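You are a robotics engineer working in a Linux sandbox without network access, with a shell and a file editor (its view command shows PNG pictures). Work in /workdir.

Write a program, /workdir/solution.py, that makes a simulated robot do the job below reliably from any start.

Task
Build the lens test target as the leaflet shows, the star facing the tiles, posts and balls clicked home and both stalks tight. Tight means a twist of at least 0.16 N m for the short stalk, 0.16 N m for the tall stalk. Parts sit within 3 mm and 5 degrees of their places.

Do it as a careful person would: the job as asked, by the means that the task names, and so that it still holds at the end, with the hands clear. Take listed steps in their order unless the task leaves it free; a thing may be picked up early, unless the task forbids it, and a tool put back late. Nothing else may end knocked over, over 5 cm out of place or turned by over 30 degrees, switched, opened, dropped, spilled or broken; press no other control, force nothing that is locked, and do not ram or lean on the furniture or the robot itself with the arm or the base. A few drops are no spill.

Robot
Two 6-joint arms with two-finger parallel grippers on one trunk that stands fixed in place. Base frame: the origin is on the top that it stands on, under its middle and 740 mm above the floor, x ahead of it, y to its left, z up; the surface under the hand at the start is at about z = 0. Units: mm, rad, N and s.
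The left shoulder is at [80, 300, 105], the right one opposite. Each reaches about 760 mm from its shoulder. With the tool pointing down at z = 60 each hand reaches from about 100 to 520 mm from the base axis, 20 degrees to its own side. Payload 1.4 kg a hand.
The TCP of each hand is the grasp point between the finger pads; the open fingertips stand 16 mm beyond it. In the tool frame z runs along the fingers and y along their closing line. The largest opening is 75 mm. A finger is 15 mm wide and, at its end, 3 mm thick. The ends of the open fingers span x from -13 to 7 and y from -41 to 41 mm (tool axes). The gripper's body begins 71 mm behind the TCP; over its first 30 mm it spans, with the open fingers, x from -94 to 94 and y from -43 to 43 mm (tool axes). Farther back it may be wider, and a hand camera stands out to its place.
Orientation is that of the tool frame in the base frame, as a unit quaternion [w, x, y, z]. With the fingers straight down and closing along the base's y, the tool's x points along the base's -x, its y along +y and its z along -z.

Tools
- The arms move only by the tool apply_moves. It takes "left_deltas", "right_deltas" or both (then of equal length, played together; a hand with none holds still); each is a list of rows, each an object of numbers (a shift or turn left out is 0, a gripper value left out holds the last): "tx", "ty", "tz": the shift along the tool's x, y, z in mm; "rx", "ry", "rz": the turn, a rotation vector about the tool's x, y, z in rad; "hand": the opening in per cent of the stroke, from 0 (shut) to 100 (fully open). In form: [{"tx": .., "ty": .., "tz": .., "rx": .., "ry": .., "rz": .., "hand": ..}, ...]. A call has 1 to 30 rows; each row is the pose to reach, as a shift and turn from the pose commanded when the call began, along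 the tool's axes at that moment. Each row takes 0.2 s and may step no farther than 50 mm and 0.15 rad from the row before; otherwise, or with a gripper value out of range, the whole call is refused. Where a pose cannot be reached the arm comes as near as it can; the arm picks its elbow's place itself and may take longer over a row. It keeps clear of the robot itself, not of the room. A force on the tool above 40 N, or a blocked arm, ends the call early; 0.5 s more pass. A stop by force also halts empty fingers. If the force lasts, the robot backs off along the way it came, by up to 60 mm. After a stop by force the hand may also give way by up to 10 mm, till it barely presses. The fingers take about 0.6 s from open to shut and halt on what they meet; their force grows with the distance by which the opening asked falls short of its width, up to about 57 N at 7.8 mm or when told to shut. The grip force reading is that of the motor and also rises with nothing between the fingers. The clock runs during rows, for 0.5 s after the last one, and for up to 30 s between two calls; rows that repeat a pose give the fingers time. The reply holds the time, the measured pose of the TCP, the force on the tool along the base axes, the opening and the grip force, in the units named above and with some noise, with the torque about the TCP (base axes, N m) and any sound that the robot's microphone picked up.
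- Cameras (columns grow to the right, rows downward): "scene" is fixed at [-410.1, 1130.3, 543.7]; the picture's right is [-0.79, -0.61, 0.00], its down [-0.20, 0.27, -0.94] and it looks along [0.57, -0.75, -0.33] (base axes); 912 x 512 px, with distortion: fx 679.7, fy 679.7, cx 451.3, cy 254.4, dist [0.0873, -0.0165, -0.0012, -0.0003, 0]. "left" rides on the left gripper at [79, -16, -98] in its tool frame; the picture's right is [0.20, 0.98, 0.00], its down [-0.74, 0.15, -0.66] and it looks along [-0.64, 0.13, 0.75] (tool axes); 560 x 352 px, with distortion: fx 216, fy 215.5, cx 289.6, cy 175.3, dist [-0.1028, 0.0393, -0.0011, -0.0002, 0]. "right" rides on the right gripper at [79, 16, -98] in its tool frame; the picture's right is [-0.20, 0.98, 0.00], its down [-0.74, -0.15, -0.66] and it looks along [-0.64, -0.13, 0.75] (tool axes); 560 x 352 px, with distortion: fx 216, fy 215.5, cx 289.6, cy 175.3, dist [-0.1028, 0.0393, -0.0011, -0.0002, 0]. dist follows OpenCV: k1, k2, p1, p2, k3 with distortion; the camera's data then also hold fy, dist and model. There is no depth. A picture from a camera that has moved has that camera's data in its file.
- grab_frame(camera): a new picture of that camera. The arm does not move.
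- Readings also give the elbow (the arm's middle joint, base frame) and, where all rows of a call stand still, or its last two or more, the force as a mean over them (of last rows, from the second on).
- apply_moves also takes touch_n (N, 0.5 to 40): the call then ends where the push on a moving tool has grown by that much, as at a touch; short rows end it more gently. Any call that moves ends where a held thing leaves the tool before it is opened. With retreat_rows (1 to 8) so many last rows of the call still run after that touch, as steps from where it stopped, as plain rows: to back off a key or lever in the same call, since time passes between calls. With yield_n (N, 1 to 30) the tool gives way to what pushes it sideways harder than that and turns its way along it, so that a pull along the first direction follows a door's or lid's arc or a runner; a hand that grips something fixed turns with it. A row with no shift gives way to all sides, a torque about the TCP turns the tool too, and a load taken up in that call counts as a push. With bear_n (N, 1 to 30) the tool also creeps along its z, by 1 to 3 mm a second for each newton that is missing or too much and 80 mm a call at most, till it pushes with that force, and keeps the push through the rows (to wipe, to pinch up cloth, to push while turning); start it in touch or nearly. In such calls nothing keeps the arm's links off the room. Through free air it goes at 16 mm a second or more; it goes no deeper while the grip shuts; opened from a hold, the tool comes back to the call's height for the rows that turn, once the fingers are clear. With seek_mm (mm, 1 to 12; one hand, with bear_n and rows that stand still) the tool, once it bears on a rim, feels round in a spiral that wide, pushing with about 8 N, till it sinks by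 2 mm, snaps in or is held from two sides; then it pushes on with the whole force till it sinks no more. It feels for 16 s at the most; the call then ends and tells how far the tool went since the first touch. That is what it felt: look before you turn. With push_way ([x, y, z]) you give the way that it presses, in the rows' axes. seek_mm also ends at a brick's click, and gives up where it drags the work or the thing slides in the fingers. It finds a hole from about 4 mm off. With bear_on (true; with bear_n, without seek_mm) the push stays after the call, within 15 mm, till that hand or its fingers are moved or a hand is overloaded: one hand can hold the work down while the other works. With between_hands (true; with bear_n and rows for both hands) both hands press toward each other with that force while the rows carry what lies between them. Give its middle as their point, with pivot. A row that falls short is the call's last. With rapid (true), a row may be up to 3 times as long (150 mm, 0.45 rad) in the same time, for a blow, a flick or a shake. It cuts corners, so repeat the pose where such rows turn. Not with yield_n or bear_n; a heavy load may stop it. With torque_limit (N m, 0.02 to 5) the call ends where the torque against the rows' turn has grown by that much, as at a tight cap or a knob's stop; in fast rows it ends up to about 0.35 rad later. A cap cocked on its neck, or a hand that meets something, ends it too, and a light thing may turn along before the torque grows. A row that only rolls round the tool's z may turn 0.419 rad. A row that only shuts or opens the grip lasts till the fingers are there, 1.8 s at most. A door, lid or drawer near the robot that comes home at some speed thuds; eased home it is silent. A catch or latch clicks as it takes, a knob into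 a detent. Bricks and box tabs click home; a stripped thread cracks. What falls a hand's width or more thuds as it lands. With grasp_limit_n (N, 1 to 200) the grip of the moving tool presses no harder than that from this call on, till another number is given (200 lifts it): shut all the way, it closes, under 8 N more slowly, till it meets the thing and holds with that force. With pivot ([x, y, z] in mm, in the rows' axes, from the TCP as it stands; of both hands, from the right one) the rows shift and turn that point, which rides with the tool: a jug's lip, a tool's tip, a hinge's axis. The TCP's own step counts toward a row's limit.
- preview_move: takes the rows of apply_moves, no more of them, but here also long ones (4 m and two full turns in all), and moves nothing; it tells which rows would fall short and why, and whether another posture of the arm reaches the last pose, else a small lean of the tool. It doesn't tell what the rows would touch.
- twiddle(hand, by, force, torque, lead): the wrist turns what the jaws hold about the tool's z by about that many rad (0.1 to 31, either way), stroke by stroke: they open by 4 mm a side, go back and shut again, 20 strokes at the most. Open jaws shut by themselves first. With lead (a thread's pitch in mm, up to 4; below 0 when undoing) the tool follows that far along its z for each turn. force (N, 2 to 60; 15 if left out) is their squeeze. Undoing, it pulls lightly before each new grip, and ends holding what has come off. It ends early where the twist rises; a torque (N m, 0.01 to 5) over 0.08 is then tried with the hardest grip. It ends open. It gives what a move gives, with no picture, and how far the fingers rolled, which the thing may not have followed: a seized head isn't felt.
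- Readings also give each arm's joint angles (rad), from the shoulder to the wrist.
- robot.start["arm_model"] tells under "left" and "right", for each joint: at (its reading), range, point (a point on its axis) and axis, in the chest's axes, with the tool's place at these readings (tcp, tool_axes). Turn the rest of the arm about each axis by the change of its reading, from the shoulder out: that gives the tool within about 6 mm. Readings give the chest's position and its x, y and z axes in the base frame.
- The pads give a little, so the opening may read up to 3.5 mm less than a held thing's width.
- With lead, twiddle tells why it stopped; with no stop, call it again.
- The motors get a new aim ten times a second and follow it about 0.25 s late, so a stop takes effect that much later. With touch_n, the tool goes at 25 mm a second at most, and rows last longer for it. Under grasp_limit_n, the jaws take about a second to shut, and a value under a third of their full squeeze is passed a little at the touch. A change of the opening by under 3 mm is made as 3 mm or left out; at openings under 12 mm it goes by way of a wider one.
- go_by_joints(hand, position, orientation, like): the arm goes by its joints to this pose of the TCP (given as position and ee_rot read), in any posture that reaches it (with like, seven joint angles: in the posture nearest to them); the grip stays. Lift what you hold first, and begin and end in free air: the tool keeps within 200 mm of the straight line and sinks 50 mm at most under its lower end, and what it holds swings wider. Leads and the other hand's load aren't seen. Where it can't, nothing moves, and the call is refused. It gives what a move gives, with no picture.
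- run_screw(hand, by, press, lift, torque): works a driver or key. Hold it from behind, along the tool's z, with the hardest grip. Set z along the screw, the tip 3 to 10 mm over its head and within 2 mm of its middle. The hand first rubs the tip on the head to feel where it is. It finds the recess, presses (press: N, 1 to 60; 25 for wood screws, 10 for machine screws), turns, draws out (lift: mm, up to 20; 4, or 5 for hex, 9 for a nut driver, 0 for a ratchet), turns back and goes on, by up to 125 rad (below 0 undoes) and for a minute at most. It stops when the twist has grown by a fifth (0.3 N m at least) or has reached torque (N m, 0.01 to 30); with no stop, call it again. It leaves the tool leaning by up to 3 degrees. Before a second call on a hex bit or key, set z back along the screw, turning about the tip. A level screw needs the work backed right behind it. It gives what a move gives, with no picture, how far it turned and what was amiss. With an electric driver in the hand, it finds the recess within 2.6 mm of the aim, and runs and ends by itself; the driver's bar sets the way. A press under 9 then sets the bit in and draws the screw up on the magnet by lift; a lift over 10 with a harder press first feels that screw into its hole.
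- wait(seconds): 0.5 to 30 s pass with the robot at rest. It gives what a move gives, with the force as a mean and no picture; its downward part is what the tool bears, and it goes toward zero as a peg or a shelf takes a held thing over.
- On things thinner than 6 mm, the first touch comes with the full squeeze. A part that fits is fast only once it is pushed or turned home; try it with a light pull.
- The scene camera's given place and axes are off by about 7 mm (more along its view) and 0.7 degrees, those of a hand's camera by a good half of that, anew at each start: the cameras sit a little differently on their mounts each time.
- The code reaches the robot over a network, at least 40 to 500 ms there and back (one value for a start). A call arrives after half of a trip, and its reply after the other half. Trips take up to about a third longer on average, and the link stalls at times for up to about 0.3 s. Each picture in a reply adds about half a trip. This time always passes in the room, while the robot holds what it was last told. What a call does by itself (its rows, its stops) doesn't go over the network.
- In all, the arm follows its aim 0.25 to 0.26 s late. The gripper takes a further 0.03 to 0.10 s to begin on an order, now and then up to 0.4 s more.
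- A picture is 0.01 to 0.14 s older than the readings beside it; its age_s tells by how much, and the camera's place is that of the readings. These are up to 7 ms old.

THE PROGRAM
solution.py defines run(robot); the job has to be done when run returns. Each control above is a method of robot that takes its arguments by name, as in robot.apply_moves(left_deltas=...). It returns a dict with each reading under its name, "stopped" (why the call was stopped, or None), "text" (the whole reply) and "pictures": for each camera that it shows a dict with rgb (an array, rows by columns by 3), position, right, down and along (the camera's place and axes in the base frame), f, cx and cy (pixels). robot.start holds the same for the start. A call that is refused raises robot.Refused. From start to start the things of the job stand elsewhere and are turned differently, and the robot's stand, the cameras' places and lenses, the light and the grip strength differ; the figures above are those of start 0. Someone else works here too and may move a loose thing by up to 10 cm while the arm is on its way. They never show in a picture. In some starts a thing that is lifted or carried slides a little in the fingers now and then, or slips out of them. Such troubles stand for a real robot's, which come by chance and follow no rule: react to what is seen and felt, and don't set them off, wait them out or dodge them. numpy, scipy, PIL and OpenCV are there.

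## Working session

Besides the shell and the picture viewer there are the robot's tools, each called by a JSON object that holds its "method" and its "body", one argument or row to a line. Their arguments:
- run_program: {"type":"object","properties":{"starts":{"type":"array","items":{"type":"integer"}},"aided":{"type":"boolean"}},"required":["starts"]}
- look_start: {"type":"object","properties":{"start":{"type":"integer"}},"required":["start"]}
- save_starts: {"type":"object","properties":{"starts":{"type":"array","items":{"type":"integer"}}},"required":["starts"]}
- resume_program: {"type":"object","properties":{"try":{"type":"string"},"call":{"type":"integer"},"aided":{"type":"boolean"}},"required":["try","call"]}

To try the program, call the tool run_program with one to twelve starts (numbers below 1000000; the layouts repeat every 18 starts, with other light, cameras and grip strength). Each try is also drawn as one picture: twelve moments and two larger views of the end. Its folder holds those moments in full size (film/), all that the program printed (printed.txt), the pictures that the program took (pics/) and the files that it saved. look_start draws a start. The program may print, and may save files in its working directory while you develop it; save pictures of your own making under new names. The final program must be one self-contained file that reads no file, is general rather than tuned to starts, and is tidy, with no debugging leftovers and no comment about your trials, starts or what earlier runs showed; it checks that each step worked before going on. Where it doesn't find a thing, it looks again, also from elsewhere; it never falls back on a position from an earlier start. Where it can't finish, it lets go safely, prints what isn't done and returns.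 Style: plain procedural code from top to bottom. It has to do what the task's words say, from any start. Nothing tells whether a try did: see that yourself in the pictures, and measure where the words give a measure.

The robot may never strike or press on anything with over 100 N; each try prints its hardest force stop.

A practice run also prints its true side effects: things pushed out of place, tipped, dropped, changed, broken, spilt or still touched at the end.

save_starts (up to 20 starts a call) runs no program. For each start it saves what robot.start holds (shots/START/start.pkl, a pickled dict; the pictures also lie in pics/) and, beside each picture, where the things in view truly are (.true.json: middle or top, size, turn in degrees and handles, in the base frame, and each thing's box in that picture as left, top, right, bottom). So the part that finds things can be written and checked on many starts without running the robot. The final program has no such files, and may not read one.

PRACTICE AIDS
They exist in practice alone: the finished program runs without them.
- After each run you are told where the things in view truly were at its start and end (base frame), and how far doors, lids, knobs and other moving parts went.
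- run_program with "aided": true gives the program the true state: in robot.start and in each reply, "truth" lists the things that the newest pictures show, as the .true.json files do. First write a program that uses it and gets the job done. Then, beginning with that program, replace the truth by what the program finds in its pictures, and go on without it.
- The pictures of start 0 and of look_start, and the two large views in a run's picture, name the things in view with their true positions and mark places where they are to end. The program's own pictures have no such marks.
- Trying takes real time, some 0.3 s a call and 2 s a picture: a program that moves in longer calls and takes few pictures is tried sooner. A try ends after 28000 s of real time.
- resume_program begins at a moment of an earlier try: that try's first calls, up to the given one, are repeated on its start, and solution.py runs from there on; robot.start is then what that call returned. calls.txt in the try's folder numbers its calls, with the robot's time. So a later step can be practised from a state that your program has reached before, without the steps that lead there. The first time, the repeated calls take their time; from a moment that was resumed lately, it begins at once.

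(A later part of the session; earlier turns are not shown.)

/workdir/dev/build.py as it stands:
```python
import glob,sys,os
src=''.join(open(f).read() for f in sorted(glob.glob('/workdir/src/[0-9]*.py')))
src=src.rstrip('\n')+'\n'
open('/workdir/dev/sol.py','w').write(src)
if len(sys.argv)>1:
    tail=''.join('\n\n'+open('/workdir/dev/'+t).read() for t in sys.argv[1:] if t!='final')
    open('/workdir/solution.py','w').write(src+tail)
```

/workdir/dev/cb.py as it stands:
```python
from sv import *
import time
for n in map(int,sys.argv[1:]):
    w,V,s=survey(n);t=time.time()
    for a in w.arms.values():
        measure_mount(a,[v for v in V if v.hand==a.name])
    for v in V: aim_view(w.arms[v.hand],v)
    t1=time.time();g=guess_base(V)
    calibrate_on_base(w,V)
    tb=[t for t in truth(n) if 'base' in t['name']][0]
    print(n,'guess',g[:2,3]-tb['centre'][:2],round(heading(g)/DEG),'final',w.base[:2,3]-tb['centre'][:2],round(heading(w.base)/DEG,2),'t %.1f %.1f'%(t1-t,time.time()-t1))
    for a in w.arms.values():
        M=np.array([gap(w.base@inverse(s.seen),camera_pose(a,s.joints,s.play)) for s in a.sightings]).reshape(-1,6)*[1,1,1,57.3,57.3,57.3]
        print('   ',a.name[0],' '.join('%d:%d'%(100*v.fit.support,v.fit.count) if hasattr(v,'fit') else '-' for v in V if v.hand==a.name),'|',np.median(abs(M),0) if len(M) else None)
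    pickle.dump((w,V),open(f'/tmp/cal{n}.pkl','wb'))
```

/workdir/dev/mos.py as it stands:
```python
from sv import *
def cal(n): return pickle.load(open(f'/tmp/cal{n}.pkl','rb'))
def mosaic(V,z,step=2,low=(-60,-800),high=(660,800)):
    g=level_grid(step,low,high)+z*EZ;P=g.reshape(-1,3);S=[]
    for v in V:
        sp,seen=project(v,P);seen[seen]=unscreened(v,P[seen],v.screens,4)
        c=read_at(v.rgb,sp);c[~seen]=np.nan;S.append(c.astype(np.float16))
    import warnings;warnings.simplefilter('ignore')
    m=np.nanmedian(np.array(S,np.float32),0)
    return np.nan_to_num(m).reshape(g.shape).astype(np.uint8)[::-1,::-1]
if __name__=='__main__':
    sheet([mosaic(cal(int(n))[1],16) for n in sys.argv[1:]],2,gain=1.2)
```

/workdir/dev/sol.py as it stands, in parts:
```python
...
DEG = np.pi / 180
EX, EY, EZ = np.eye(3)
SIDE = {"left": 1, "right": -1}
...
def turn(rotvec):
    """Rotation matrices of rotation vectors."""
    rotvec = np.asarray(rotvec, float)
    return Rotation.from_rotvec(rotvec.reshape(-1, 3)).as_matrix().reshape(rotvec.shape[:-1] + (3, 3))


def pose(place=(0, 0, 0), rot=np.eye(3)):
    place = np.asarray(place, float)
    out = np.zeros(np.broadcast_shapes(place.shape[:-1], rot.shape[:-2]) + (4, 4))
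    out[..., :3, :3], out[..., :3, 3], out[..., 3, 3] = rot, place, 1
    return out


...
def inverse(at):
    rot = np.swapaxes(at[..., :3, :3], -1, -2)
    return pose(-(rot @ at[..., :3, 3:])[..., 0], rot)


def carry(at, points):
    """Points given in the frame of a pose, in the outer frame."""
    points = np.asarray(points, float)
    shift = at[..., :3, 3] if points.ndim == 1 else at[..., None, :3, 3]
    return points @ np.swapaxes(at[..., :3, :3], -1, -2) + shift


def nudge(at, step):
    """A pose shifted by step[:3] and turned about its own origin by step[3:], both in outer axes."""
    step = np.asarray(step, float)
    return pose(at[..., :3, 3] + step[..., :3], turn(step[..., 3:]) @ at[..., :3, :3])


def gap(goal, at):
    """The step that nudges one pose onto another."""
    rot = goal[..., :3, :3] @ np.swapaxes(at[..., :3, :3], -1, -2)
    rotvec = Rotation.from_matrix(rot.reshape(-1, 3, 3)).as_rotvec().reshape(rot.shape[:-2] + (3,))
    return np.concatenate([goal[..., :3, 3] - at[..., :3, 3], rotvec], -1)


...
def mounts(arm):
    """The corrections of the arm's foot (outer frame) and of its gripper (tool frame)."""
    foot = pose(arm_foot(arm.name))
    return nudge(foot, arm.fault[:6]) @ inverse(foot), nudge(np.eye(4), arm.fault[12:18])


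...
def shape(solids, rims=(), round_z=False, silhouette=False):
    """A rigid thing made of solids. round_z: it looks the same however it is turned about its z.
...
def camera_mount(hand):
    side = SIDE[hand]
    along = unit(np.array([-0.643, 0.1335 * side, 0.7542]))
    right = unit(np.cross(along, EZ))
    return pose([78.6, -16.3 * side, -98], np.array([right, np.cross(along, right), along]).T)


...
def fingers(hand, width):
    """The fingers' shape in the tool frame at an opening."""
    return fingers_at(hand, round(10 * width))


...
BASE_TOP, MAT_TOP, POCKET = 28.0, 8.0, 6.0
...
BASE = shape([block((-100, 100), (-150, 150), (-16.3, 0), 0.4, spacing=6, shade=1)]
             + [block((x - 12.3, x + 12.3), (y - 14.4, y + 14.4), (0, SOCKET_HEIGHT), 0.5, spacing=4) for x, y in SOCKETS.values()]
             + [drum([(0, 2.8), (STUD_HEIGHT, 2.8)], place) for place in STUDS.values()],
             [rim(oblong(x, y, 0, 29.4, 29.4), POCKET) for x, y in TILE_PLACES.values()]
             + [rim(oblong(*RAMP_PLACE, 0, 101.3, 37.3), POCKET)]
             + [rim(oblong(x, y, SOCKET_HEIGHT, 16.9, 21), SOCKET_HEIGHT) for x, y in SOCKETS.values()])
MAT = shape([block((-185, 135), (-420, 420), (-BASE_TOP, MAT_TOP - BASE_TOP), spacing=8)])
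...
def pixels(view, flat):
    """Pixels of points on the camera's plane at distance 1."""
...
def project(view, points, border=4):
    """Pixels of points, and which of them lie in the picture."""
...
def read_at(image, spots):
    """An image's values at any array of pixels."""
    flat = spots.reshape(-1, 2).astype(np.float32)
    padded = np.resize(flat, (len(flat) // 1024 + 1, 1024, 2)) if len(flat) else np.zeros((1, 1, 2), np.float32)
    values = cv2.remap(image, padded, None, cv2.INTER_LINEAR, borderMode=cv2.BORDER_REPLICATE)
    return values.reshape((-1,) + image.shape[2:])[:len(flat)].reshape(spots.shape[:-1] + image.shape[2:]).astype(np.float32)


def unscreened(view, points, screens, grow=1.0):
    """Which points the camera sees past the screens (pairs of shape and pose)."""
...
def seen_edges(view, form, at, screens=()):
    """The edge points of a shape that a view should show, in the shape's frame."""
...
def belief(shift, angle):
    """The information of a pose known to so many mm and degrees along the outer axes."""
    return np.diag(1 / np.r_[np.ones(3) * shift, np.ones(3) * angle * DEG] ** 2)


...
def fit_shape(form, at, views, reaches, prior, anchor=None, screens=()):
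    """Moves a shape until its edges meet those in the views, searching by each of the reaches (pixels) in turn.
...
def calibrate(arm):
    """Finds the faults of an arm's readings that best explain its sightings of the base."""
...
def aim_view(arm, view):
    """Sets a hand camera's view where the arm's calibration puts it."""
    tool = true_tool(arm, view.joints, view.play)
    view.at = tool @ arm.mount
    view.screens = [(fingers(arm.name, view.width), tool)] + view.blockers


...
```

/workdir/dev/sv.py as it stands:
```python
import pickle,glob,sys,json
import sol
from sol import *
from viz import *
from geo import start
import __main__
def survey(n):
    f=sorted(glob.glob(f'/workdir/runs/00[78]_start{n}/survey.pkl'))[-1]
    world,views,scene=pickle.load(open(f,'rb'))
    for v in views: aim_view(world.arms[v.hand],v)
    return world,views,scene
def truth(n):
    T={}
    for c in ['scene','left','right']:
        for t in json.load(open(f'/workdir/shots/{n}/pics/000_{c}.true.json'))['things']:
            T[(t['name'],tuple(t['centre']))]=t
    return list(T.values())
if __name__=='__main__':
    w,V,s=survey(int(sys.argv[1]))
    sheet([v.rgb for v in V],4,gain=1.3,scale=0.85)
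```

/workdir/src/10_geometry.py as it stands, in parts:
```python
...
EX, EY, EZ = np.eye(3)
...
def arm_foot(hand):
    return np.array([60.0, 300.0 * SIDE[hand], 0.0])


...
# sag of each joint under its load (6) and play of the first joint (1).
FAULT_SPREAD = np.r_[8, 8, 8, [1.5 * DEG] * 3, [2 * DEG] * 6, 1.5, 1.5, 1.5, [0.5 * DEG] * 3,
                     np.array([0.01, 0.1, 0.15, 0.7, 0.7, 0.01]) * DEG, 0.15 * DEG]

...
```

```bash
cd /workdir/dev; cat > ../src/72_base.py <<'E'


# ---------------------------------------------------------------- finding the base and calibrating on it

def fits(form, starts, views, reaches, prior, anchor=None, screens=()):
    """The best supported of the fits from several first poses."""
    results = [fit_shape(form, at, views, reaches, prior, anchor, screens) for at in starts]
    return max(results, key=lambda result: result.support)


def measure_mount(arm, views):
    """Finds from the fingers' outline how the camera sits on the gripper."""
    views = [Record(**dict(vars(view), at=camera_mount(arm.name), screens=[])) for view in views]
    same = [view for view in views if abs(view.width - views[0].width) < 0.5][:3]
    anchor, prior = np.eye(4), belief(4, 0.4)
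    starts = pose(list(itertools.product((-4, 0, 4), (-3, 3), (-4, 0, 4))))
    at = fits(fingers(arm.name, views[0].width), starts, same, (12, 8, 5, 3), prior, anchor).at
    for view in views:
        result = fit_shape(fingers(arm.name, view.width), at, [view], (3, 2), prior, anchor)
        if result.support > 0.5:
            at, anchor, prior = result.at, result.at, prior + result.info
    arm.mount = inverse(at) @ camera_mount(arm.name)


def level_grid(step, low, high):
    x, y = np.meshgrid(np.arange(low[0], high[0], step), np.arange(low[1], high[1], step), indexing="ij")
    return np.stack([x, y, 0 * x], -1).astype(float)


def tints(view, white=(0, 0)):
    """A picture as brightness against the table, redness and blueness against the white, and roughness.
    It holds NaN where the robot hides the table."""
    height, width = view.rgb.shape[:2]
    spots = np.stack(np.meshgrid(np.arange(1.5, width, 4), np.arange(1.5, height, 4)), -1)
    flat = (spots - view.lens[2:]) / view.lens[:2]
    for _ in range(4):
        flat = flat + 0.8 * (spots - pixels(view, flat)) / view.lens[:2]
    rays = np.dstack([flat, np.ones(flat.shape[:2])]).reshape(-1, 3) @ view.at[:3, :3].T
    ground = view.at[:3, 3] + rays * view.at[2, 3] / np.maximum(-rays[:, 2:], 0.1)
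    clear = unscreened(view, ground, view.screens, 2).reshape(spots.shape[:2])
    table = clear & (np.abs(ground - [280, 0, 0]) < [340, 760, 1]).all(1).reshape(clear.shape)
    red, green, blue = cv2.split(np.log(cv2.GaussianBlur(view.rgb.astype(np.float32), (0, 0), 0.8) + 3))
    level = np.percentile(green[2::4, 2::4][table if table.any() else ~table], 65)
    rough = cv2.blur(np.abs(green - cv2.blur(green, (5, 5))), (5, 5))
    image = np.dstack([green - level, red - green - white[0], blue - green - white[1], rough]).astype(np.float32)
    image[cv2.resize(clear.astype(np.float32), (width, height)) < 0.9] = np.nan
    return image


def tints_at(view, image, points):
    spots, inside = project(view, points, 1)
    return np.where(inside[..., None], read_at(image, spots), np.nan)


def mean_seen(values, least=0.3):
    """The mean over the first axis of all that is not NaN."""
    return np.nansum(values, 0) / (np.isfinite(values).sum(0) + least)


def swept(field, points, values, yaw, step):
    """For each cell of a level field, the sum of the values times the field at the points round it."""
    cells = np.round(points[:, :2] @ turn(yaw * EZ)[:2, :2].T / step).astype(int)
    half = np.abs(cells).max()
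    kernel = np.zeros((2 * half + 1, 2 * half + 1), np.float32)
    np.add.at(kernel, tuple((cells + half).T), values)
    return cv2.filter2D(field.astype(np.float32), -1, kernel, borderType=cv2.BORDER_CONSTANT)


def plate_likeness(image):
    """The plate is darker and less red than the table and the mat."""
    return np.clip(-2 * (image[..., :1] + image[..., 1:2]), 0, 1)


def guess_base(views):
    """The place of the plate, as far as uncalibrated views tell it."""
    grid = level_grid(6, (60, -660), (660, 660)) + BASE_TOP * EZ
    dark = mean_seen(np.array([plate_likeness(tints_at(view, tints(view), grid))[..., 0] for view in views]))
    patch = level_grid(3, (-135, -185), (136, 186)).reshape(-1, 3)
    inside = (np.abs(patch[:, :2]) < BASE.high[:2]).all(1)
    yaws = np.arange(-40, 41, 4) * DEG
    scores = np.array([swept(dark, patch, np.where(inside, 1 / inside.sum(), -1 / (~inside).sum()), yaw, 6) for yaw in yaws])
    yaw, i, j = np.unravel_index(scores.argmax(), scores.shape)
    return pose(grid[i, j], turn(yaws[yaw] * EZ))


def likely_turns(view, base):
    """The few poses of the base, turned about the camera, whose outline best parts dark from light."""
    edge = BASE.solids[0].edges[::3]
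    edge = edge[np.abs(edge[:, 2] + 0.4) < 0.01]
    outward = edge[:, 6:9] * [1, 1, 0] + edge[:, 9:12] * [1, 1, 0]
    steps = itertools.product(np.arange(-0.14, 0.15, 0.02), np.arange(-0.14, 0.15, 0.02), np.arange(-0.2, 0.21, 0.04))
    poses = view.at @ pose(rot=turn(list(steps))) @ inverse(view.at) @ base
    image = plate_likeness(tints(view))
    inner, outer = (tints_at(view, image, carry(poses, edge[:, :3] + out * outward))[..., 0] for out in (-7, 14))
    return poses[np.argsort(-mean_seen((inner - outer).T, 8))[[0, 4, 12]]]


def sight_base(world, arm, view, wide=False):
    """Fits the base in one view. A good fit joins the arm's sightings."""
    aim_view(arm, view)
    prior, screens = belief(15, 3), [(part.form, part.at) for part in world.parts if part.at is not None]
    if len(seen_edges(view, BASE, world.base, screens)[0]) < (200 if wide else 60):
        return
    if wide:
        result = fits(BASE, likely_turns(view, world.base), [view], (10, 7, 5, 3, 2), prior)
    else:
        result = fit_shape(BASE, world.base, [view], (6, 4, 3, 2), prior, None, screens)
    view.fit = result
    if result.support > 0.45 and result.count >= 60:
        arm.sightings.append(Record(joints=view.joints, play=view.play, base=world.base, seen=inverse(view.at) @ result.at,
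                                    noise=np.linalg.inv(result.info + prior)))


def calibrate_on_base(world, views):
    """Finds the base, and with it the faults of both arms and the colour of the mat in their cameras."""
    world.base = guess_base(views)
    for wide in (True, True, False, False):
        for arm in world.arms.values():
            arm.sightings = []
            for view in views:
                if view.hand == arm.name:
                    sight_base(world, arm, view, wide)
            calibrate(arm)
        drift = np.mean([gap(mounts(arm)[0] @ world.base, world.base) for arm in world.arms.values()], 0)
        world.base[:] = nudge(world.base, -drift * [1, 1, 0, 0, 0, 1])
        for arm in world.arms.values():
            calibrate(arm)
    for view in views:
        aim_view(world.arms[view.hand], view)
    mat = level_grid(10, MAT.low + 20, MAT.high - 20).reshape(-1, 3) + MAT.high[2] * EZ
    mat = carry(world.base, mat[np.abs(mat[:, 1]) > BASE.high[1] + 30])
    for arm in world.arms.values():
        arm.white = np.nanmedian(np.vstack([tints_at(view, tints(view), mat) for view in views if view.hand == arm.name]), 0)[1:3]
E
python3 build.py; sed -i "s/'|',np.median(abs(M),0) if len(M) else None)/'|',np.median(abs(M),0) if len(M) else None,a.white)/; s/gap(w.base@inverse(s.seen),camera_pose(a,s.joints,s.play))/gap(w.base,camera_pose(a,s.joints,s.play)@s.seen)/" cb.py
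export OMP_NUM_THREADS=1 OPENBLAS_NUM_THREADS=1; (python3 cb.py 0 1 2 3 4 5 6 7 8 > /tmp/o1 2>&1 &  python3 cb.py 9 10 11 12 13 14 15 16 17 > /tmp/o2 2>&1; wait); cat /tmp/o1 /tmp/o2
```

```text
0 guess [-2.  8.] 0 final [-6.73  0.15] -0.0 t 1.9 6.7
    l 74:356 90:206 72:277 70:287 - 77:343 76:585 70:245 78:546 82:94 | [0.5  0.44 0.26 0.14 0.14 0.04] [ 0.07 -0.15]
    r 73:529 84:228 - - - - 57:334 - 79:445 - | [0.1  0.41 0.72 0.15 0.16 0.3 ] [ 0.03 -0.13]
1 guess [-2.  2.] 0 final [-8.9   4.34] 0.27 t 1.5 5.9
    l 68:458 75:291 70:161 74:174 - 60:174 63:531 - 75:516 - | [0.69 0.67 0.31 0.21 0.11 0.27] [ 0.15 -0.24]
    r 86:363 72:342 83:174 97:218 - 85:268 75:574 - 83:503 - | [0.14 0.55 0.25 0.11 0.09 0.06] [ 0.09 -0.21]
2 guess [-8.  6.] 0 final [5.14 3.91] 0.33 t 1.5 5.1
    l 63:551 - - - - - - - 77:400 - | [0.42 0.56 0.33 0.06 0.03 0.05] [ 0.04 -0.15]
    r 76:460 67:139 76:351 77:360 - 74:571 75:619 68:350 81:656 78:172 | [0.45 0.37 0.62 0.04 0.03 0.09] [ 0.05 -0.15]
3 guess [-2.  8.] 4 final [-5.5   7.12] 1.09 t 1.4 5.3
    l 74:370 89:209 74:286 73:292 - 76:343 76:553 64:190 79:552 80:84 | [0.22 0.42 0.25 0.08 0.1  0.05] [ 0.07 -0.19]
    r 71:519 59:251 - 81:88 - - 20:414 - 72:479 - | [0.27 1.03 0.48 0.15 0.16 0.19] [ 0.1  -0.21]
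4 guess [-8. -4.] 0 final [-9.25 -3.98] -0.26 t 1.4 5.2
    l 75:358 77:347 73:187 76:257 - 75:291 69:553 - 80:434 - | [0.35 0.42 0.34 0.07 0.1  0.14] [ 0.06 -0.16]
    r 77:386 70:345 71:174 92:205 - 79:265 67:573 - 78:526 - | [0.09 0.83 0.24 0.14 0.09 0.06] [ 0.04 -0.17]
5 guess [ 4. 24.] 0 final [-5.97 -2.02] -0.32 t 1.5 5.3
    l 74:383 82:402 74:239 81:260 - 65:230 77:397 - 83:474 - | [0.41 0.31 0.41 0.07 0.08 0.05] [ 0.04 -0.12]
    r 72:387 75:266 59:114 87:142 - 69:155 69:459 - 80:457 - | [0.33 0.54 0.25 0.15 0.13 0.09] [ 0.05 -0.13]
6 guess [10. 24.] -4 final [-10.86  -1.29] -0.46 t 1.4 5.1
    l 76:388 74:366 66:198 73:189 - 56:189 75:438 - 80:531 - | [0.34 0.75 0.08 0.12 0.11 0.1 ] [ 0.07 -0.16]
    r 73:389 74:268 57:109 86:132 - 70:154 64:428 - 80:458 - | [0.49 0.58 0.94 0.16 0.14 0.13] [ 0.04 -0.15]
7 guess [ 0. -2.] 0 final [ 1.69 -2.53] -0.58 t 1.5 5.2
    l 81:466 75:307 70:293 80:344 - 66:302 56:471 - 80:446 - | [0.53 0.39 0.28 0.09 0.16 0.1 ] [-0.02 -0.11]
    r 68:496 54:263 72:89 81:139 - - 35:174 - 74:485 - | [0.86 1.73 1.93 0.4  0.17 0.19] [ 0.05 -0.16]
8 guess [0. 2.] 0 final [ 6.71 -1.08] -0.2 t 1.6 6.1
    l 72:441 60:366 68:216 76:266 - 62:137 65:323 - 70:513 - | [0.33 0.28 0.43 0.1  0.18 0.16] [ 0.07 -0.17]
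    r 63:412 40:305 48:215 74:254 - 58:197 34:352 - 67:523 - | [0.42 1.31 1.52 0.29 0.11 0.1 ] [ 0.05 -0.17]
9 guess [-8.  0.] 4 final [-0.32  1.68] 0.29 t 1.9 5.8
    l 74:377 81:364 73:215 76:195 - 56:176 52:391 - 84:501 - | [0.35 0.24 0.7  0.31 0.1  0.09] [ 0.1  -0.21]
    r 78:397 84:255 64:109 84:86 - 57:80 67:315 - 80:528 - | [0.7  0.37 0.44 0.16 0.08 0.09] [ 0.08 -0.2 ]
10 guess [-2. -2.] 0 final [ 3.42 -4.62] -0.43 t 1.5 6.0
    l 72:356 76:323 78:104 72:188 - 71:86 68:272 - 80:412 - | [1.3  0.52 0.78 0.09 0.25 0.14] [-0.   -0.15]
    r 71:383 68:347 56:200 92:225 - 79:273 70:544 - 76:554 - | [0.23 0.47 0.39 0.11 0.1  0.1 ] [ 0.01 -0.14]
11 guess [-8.  8.] 0 final [-3.09  1.08] -0.08 t 1.5 5.3
    l 74:350 92:204 73:293 72:342 - 74:342 76:546 68:163 79:558 - | [0.39 0.28 0.4  0.08 0.19 0.06] [ 0.01 -0.15]
    r 74:516 85:234 - - - - 39:280 - 80:397 - | [0.22 0.2  0.19 0.04 0.04 0.16] [ 0.06 -0.17]
12 guess [-2.  6.] 0 final [-2.81 -0.35] -0.05 t 1.4 5.3
    l 72:338 71:370 65:229 71:259 - 59:273 67:528 - 76:504 - | [0.46 0.45 0.47 0.11 0.13 0.1 ] [ 0.03 -0.08]
    r 80:359 84:276 64:118 90:151 - 73:143 60:367 - 82:440 - | [0.42 0.18 0.57 0.21 0.14 0.16] [ 0.09 -0.13]
13 guess [-7. 14.] 4 final [-3.17  1.91] 0.7 t 1.4 5.4
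    l 76:390 77:333 70:223 79:301 - 57:222 68:466 - 80:481 - | [0.49 0.22 0.32 0.07 0.12 0.12] [ 0.08 -0.17]
    r 81:408 75:275 68:145 90:216 - 80:271 68:540 - 82:523 - | [0.37 0.41 0.49 0.06 0.08 0.04] [ 0.1  -0.18]
14 guess [-8.  6.] 0 final [3.86 1.83] 0.14 t 1.5 5.3
    l 71:389 67:391 69:239 75:268 - 53:232 62:501 - 77:557 - | [0.45 0.57 0.39 0.09 0.1  0.08] [ 0.06 -0.1 ]
    r 76:396 64:284 68:127 91:181 - 68:144 67:386 - 82:444 - | [0.85 0.73 0.51 0.14 0.38 0.21] [ 0.07 -0.16]
15 guess [-2. -8.] 0 final [-2.57  2.4 ] 0.21 t 1.4 5.6
    l 71:345 80:334 67:275 82:321 - 73:355 74:578 73:75 82:517 - | [0.56 0.45 0.32 0.19 0.12 0.08] [ 0.08 -0.18]
    r 67:390 57:302 78:98 84:166 - 63:126 55:347 - 79:391 - | [0.65 0.63 0.62 0.14 0.11 0.15] [ 0.04 -0.16]
16 guess [-14.   4.] 0 final [-1.23  0.5 ] 0.05 t 1.4 5.3
    l 72:448 68:290 71:87 75:110 - - 69:336 - 83:500 - | [0.45 0.31 0.39 0.12 0.13 0.05] [ 0.03 -0.16]
    r 72:326 50:361 52:209 80:260 - 68:326 65:587 - 74:559 - | [0.31 0.44 0.55 0.08 0.16 0.07] [ 0.1  -0.17]
17 guess [-2. 10.] 0 final [-3.44 -0.49] -0.04 t 1.6 5.9
    l 76:400 88:267 67:263 76:244 - 72:289 77:516 65:104 82:520 - | [0.57 0.54 0.35 0.11 0.14 0.1 ] [ 0.08 -0.14]
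    r 79:466 77:239 - 94:76 - 67:87 60:375 - 83:429 - | [0.63 0.36 0.91 0.22 0.15 0.17] [ 0.12 -0.17]
```

```bash
cd /workdir/dev; cat > fs.py <<'E'
from mos import *
U=np.r_[1,1,1,[DEG]*9,1,1,1,[DEG]*10]
np.set_printoptions(linewidth=220)
for h in SIDE:
    F=[];D=[];M=[]
    for n in range(18):
        w,V=cal(n);a=w.arms[h]
        if len(a.sightings)>=6: F.append(a.fault/U);D.append(np.sqrt(np.diag(a.doubt))/U)
        M.append(gap(a.mount,camera_mount(h))/U[:6])
    print(h,len(F));print('mean',np.mean(F,0));print('std ',np.std(F,0));print('dbt ',np.mean(D,0));print('mount',np.mean(M,0),np.std(M,0))
E
python3 fs.py
```

```text
left 17
mean [ 1.27 -0.54  0.36  0.09 -0.95  0.05  0.09  0.12  0.61 -0.08 -0.   -0.47 -0.05  0.43 -0.86  0.06  0.22 -0.01  0.    0.06  0.05  0.24  0.49  0.   -0.07]
std  [6.05 1.98 1.51 0.19 0.33 0.17 0.3  0.32 0.5  1.62 1.6  2.47 0.5  0.3  0.57 0.11 0.14 0.15 0.   0.02 0.03 0.2  0.3  0.   0.05]
dbt  [0.7  0.63 2.48 0.09 0.12 1.2  1.2  0.2  0.96 0.64 0.05 0.48 0.56 0.58 1.01 0.09 0.15 0.47 0.01 0.02 0.14 0.35 0.37 0.01 0.05]
mount [ 0.58 -0.01  0.22 -0.15 -0.05  0.12] [2.9  2.1  4.03 0.24 0.18 0.18]
right 13
mean [-0.45  0.31 -0.63 -0.15 -0.7  -0.01 -0.01 -0.01  0.04  0.22 -0.16 -0.26 -0.32  0.31 -0.85  0.1   0.2  -0.01  0.    0.08  0.04  0.22  0.35  0.   -0.03]
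std  [4.86 1.93 1.52 0.22 0.44 0.17 0.31 0.6  0.39 1.16 1.42 1.37 0.44 0.28 0.87 0.08 0.24 0.08 0.   0.05 0.03 0.21 0.36 0.   0.05]
dbt  [0.74 0.68 2.57 0.09 0.13 1.2  1.2  0.21 0.97 0.65 0.06 0.48 0.6  0.61 1.05 0.09 0.17 0.47 0.01 0.03 0.14 0.36 0.39 0.01 0.05]
mount [-1.27 -0.35  0.5  -0.05 -0.06 -0.13] [4.09 2.47 4.89 0.19 0.25 0.3 ]
```

```bash
cd /workdir/dev; python3 - <<'E'
p='../src/72_base.py';s=open(p).read()
s=s.replace("""        drift = np.mean([gap(mounts(arm)[0] @ world.base, world.base) for arm in world.arms.values()], 0)
        world.base[:] = nudge(world.base, -drift * [1, 1, 0, 0, 0, 1])
""","""        left, right = (arm_foot(hand) + world.arms[hand].fault[:3] for hand in SIDE)
        feet = pose((left + right) * [0.5, 0.5, 0], turn(np.arctan2(right[0] - left[0], left[1] - right[1]) * EZ))
        world.base[:] = pose(arm_foot("left") * EX) @ inverse(feet) @ world.base
""")
open(p,'w').write(s)
p='../src/10_geometry.py';s=open(p).read()
s=s.replace("""FAULT_SPREAD = np.r_[8, 8, 8, [1.5 * DEG] * 3, [2 * DEG] * 6, 1.5, 1.5, 1.5, [0.5 * DEG] * 3,
                     np.array([0.01, 0.1, 0.15, 0.7, 0.7, 0.01]) * DEG, 0.15 * DEG]""","""FAULT_SPREAD = np.r_[8, 8, 3, np.array([0.5, 1, 1, 1, 0.8, 0.8, 2, 2, 2.5]) * DEG, 1.5, 1.5, 1.5,
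                     np.array([0.4, 0.4, 0.4, 0.01, 0.1, 0.15, 0.6, 0.7, 0.01, 0.12]) * DEG]""")
open(p,'w').write(s)
E
python3 build.py
export OMP_NUM_THREADS=1 OPENBLAS_NUM_THREADS=1; (python3 cb.py 0 1 2 3 4 5 6 7 8 > /tmp/o1 2>&1 &  python3 cb.py 9 10 11 12 13 14 15 16 17 > /tmp/o2 2>&1; wait); cat /tmp/o1 /tmp/o2 | grep final
cat > col1.py <<'E'
from mos import *
import warnings;warnings.simplefilter('ignore')
S={}
for n in range(18):
    w,V=cal(n);I=[tints(v,w.arms[v.hand].white) for v in V]
    def at(name,P):
        T=np.array([tints_at(v,i,np.array(P,float)) for v,i in zip(V,I)]);S.setdefault(name,[]).append(np.nanmedian(T,0))
    for t in truth(n):
        c=np.array(t['centre'],float);nm=t['name']
        if 'tile' in nm or 'ball' in nm: at(nm,c+np.array([[0,0,0],[5,0,0],[-5,0,0],[0,5,0],[0,-5,0]]))
        if 'rail' in nm: at(nm,carry(pose(c,turn([0,0,t['yaw']*DEG])),[[0,y,0] for y in(-50,-20,20,50)]))
        if 'ramp' in nm: at(nm,carry(pose(c*[1,1,0],turn([0,0,t['yaw']*DEG])),[[y,0,14] for y in(-20,0,20,30)]))
        if 'stalk' in nm: at(nm,c+np.array([[0,0,0],[2,0,0],[0,2,0]]))
        if 'post' in nm: at(nm,c+np.array([[0,0,z] for z in(-30,-10,10,30)]))
        if 'chart' in nm: at(nm,c+np.array([[0,y,z] for z in(-20,0,20) for y in(-40,0,40)]))
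    at('mat',carry(w.base,[[x,y,-12] for x in(-160,-120) for y in(-390,-300,300,390)]))
    at('wood',[[x,y,8] for x in(130,580) for y in(-550,-450,450,550)])
    at('air60',[[x,y,60] for x in(130,250) for y in(-550,-350,350,550)])
for k,v in S.items():
    v=np.vstack(v);print('%-14s'%k,len(v),np.nanpercentile(v,10,axis=0),np.nanmedian(v,0),np.nanpercentile(v,90,axis=0))
E
python3 col1.py
```

```text
0 guess [-2.  8.] 0 final [-7.31  0.43] 0.02 t 1.8 6.4
1 guess [-2.  2.] 0 final [-9.45 10.23] 1.37 t 1.5 6.1
2 guess [-8.  6.] 0 final [ 0.37 -2.44] -0.83 t 1.5 5.3
3 guess [-2.  8.] 4 final [-3.35 -2.3 ] -0.71 t 1.5 5.9
4 guess [-8. -4.] 0 final [-8.68  6.07] 1.61 t 1.6 5.8
5 guess [ 4. 24.] 0 final [-5.61 -2.37] -0.37 t 1.6 5.8
6 guess [10. 24.] -4 final [-11.34   2.79] 0.23 t 1.6 5.3
7 guess [ 0. -2.] 0 final [-3.58 10.25] 2.12 t 1.7 5.7
8 guess [0. 2.] 0 final [6.64 2.15] 0.48 t 1.6 6.2
9 guess [-8.  0.] 4 final [-1.26  5.07] 0.91 t 1.7 5.6
10 guess [-2. -2.] 0 final [ 3.97 -0.21] 0.37 t 1.5 5.9
11 guess [-8.  8.] 0 final [-0.61 -7.94] -1.63 t 1.5 5.5
12 guess [-2.  6.] 0 final [-2.14 -0.18] -0.03 t 1.5 5.4
13 guess [-7. 14.] 4 final [-2.76 -8.99] -1.31 t 1.4 5.7
14 guess [-8.  6.] 0 final [3.75 2.12] 0.17 t 1.4 5.3
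15 guess [-2. -8.] 0 final [-2.63  5.35] 0.73 t 1.4 5.6
16 guess [-14.   4.] 0 final [-2.67 -0.17] -0.06 t 1.5 5.8
17 guess [-2. 10.] 0 final [-2.44 -4.15] -0.73 t 1.5 6.0
white tile     80 [-0.   -0.05  0.03  0.01] [ 0.19 -0.04  0.1   0.03] [ 0.3  -0.01  0.11  0.05]
grey tile      90 [-0.67 -0.06  0.03  0.01] [-0.42 -0.05  0.14  0.04] [-0.24 -0.01  0.15  0.07]
black tile     90 [-1.36 -0.05  0.    0.02] [-1.22 -0.04  0.14  0.05] [-0.69  0.01  0.16  0.12]
teal tile      90 [-0.39 -1.21  0.14  0.02] [-0.17 -1.18  0.19  0.03] [-0.07 -0.9   0.2   0.07]
purple tile    90 [-1.    0.49  0.63  0.03] [-0.86  0.66  0.87  0.05] [-0.73  0.67  0.89  0.08]
yellow tile    80 [-0.46  0.1  -1.56  0.01] [-0.18  0.13 -1.4   0.03] [ 0.14  0.16 -0.71  0.06]
red tile       90 [-1.29  0.69 -0.03  0.03] [-1.1   1.1   0.05  0.05] [-0.78  1.12  0.07  0.1 ]
green tile     85 [-0.52 -0.84 -0.59  0.02] [-0.29 -0.82 -0.55  0.03] [-0.16 -0.34 -0.31  0.06]
blue tile      90 [-1.04 -0.37  0.47  0.02] [-0.84 -0.35  0.87  0.04] [-0.69 -0.1   0.89  0.08]
star chart     162 [-0.53 -0.03  0.06  0.04] [-0.35 -0.02  0.08  0.07] [-0.13 -0.01  0.09  0.13]
orange rail    68 [-0.34 -0.   -0.18  0.  ] [ 0.03  0.13 -0.15  0.01] [0.21 0.2  0.01 0.03]
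focus ramp     72 [-0.88  0.01 -0.34  0.02] [-0.59  0.14 -0.15  0.04] [-0.05  0.29  0.02  0.06]
grooved post   144 [-0.64 -0.02  0.    0.02] [-0.42 -0.    0.02  0.06] [-0.29  0.01  0.05  0.09]
mirror ball    30 [-0.72 -0.02  0.01  0.07] [-0.37 -0.02  0.06  0.09] [-0.17  0.02  0.08  0.15]
mat            144 [-0.17 -0.01 -0.01  0.  ] [ 0.07 -0.    0.    0.  ] [0.19 0.01 0.01 0.03]
wood           144 [-0.18  0.12 -0.21  0.01] [-0.05  0.14 -0.19  0.01] [ 0.04  0.16 -0.16  0.02]
air60          144 [-0.34  0.   -0.2   0.01] [-0.04  0.14 -0.17  0.01] [0.07 0.17 0.   0.03]
short stalk    51 [-0.66  0.08 -0.97  0.04] [-0.44  0.2  -0.69  0.06] [-0.23  0.24 -0.21  0.1 ]
tall stalk     3 [-1.47  0.01  0.    0.07] [-1.46  0.01  0.02  0.08] [-1.44  0.01  0.02  0.08]
```

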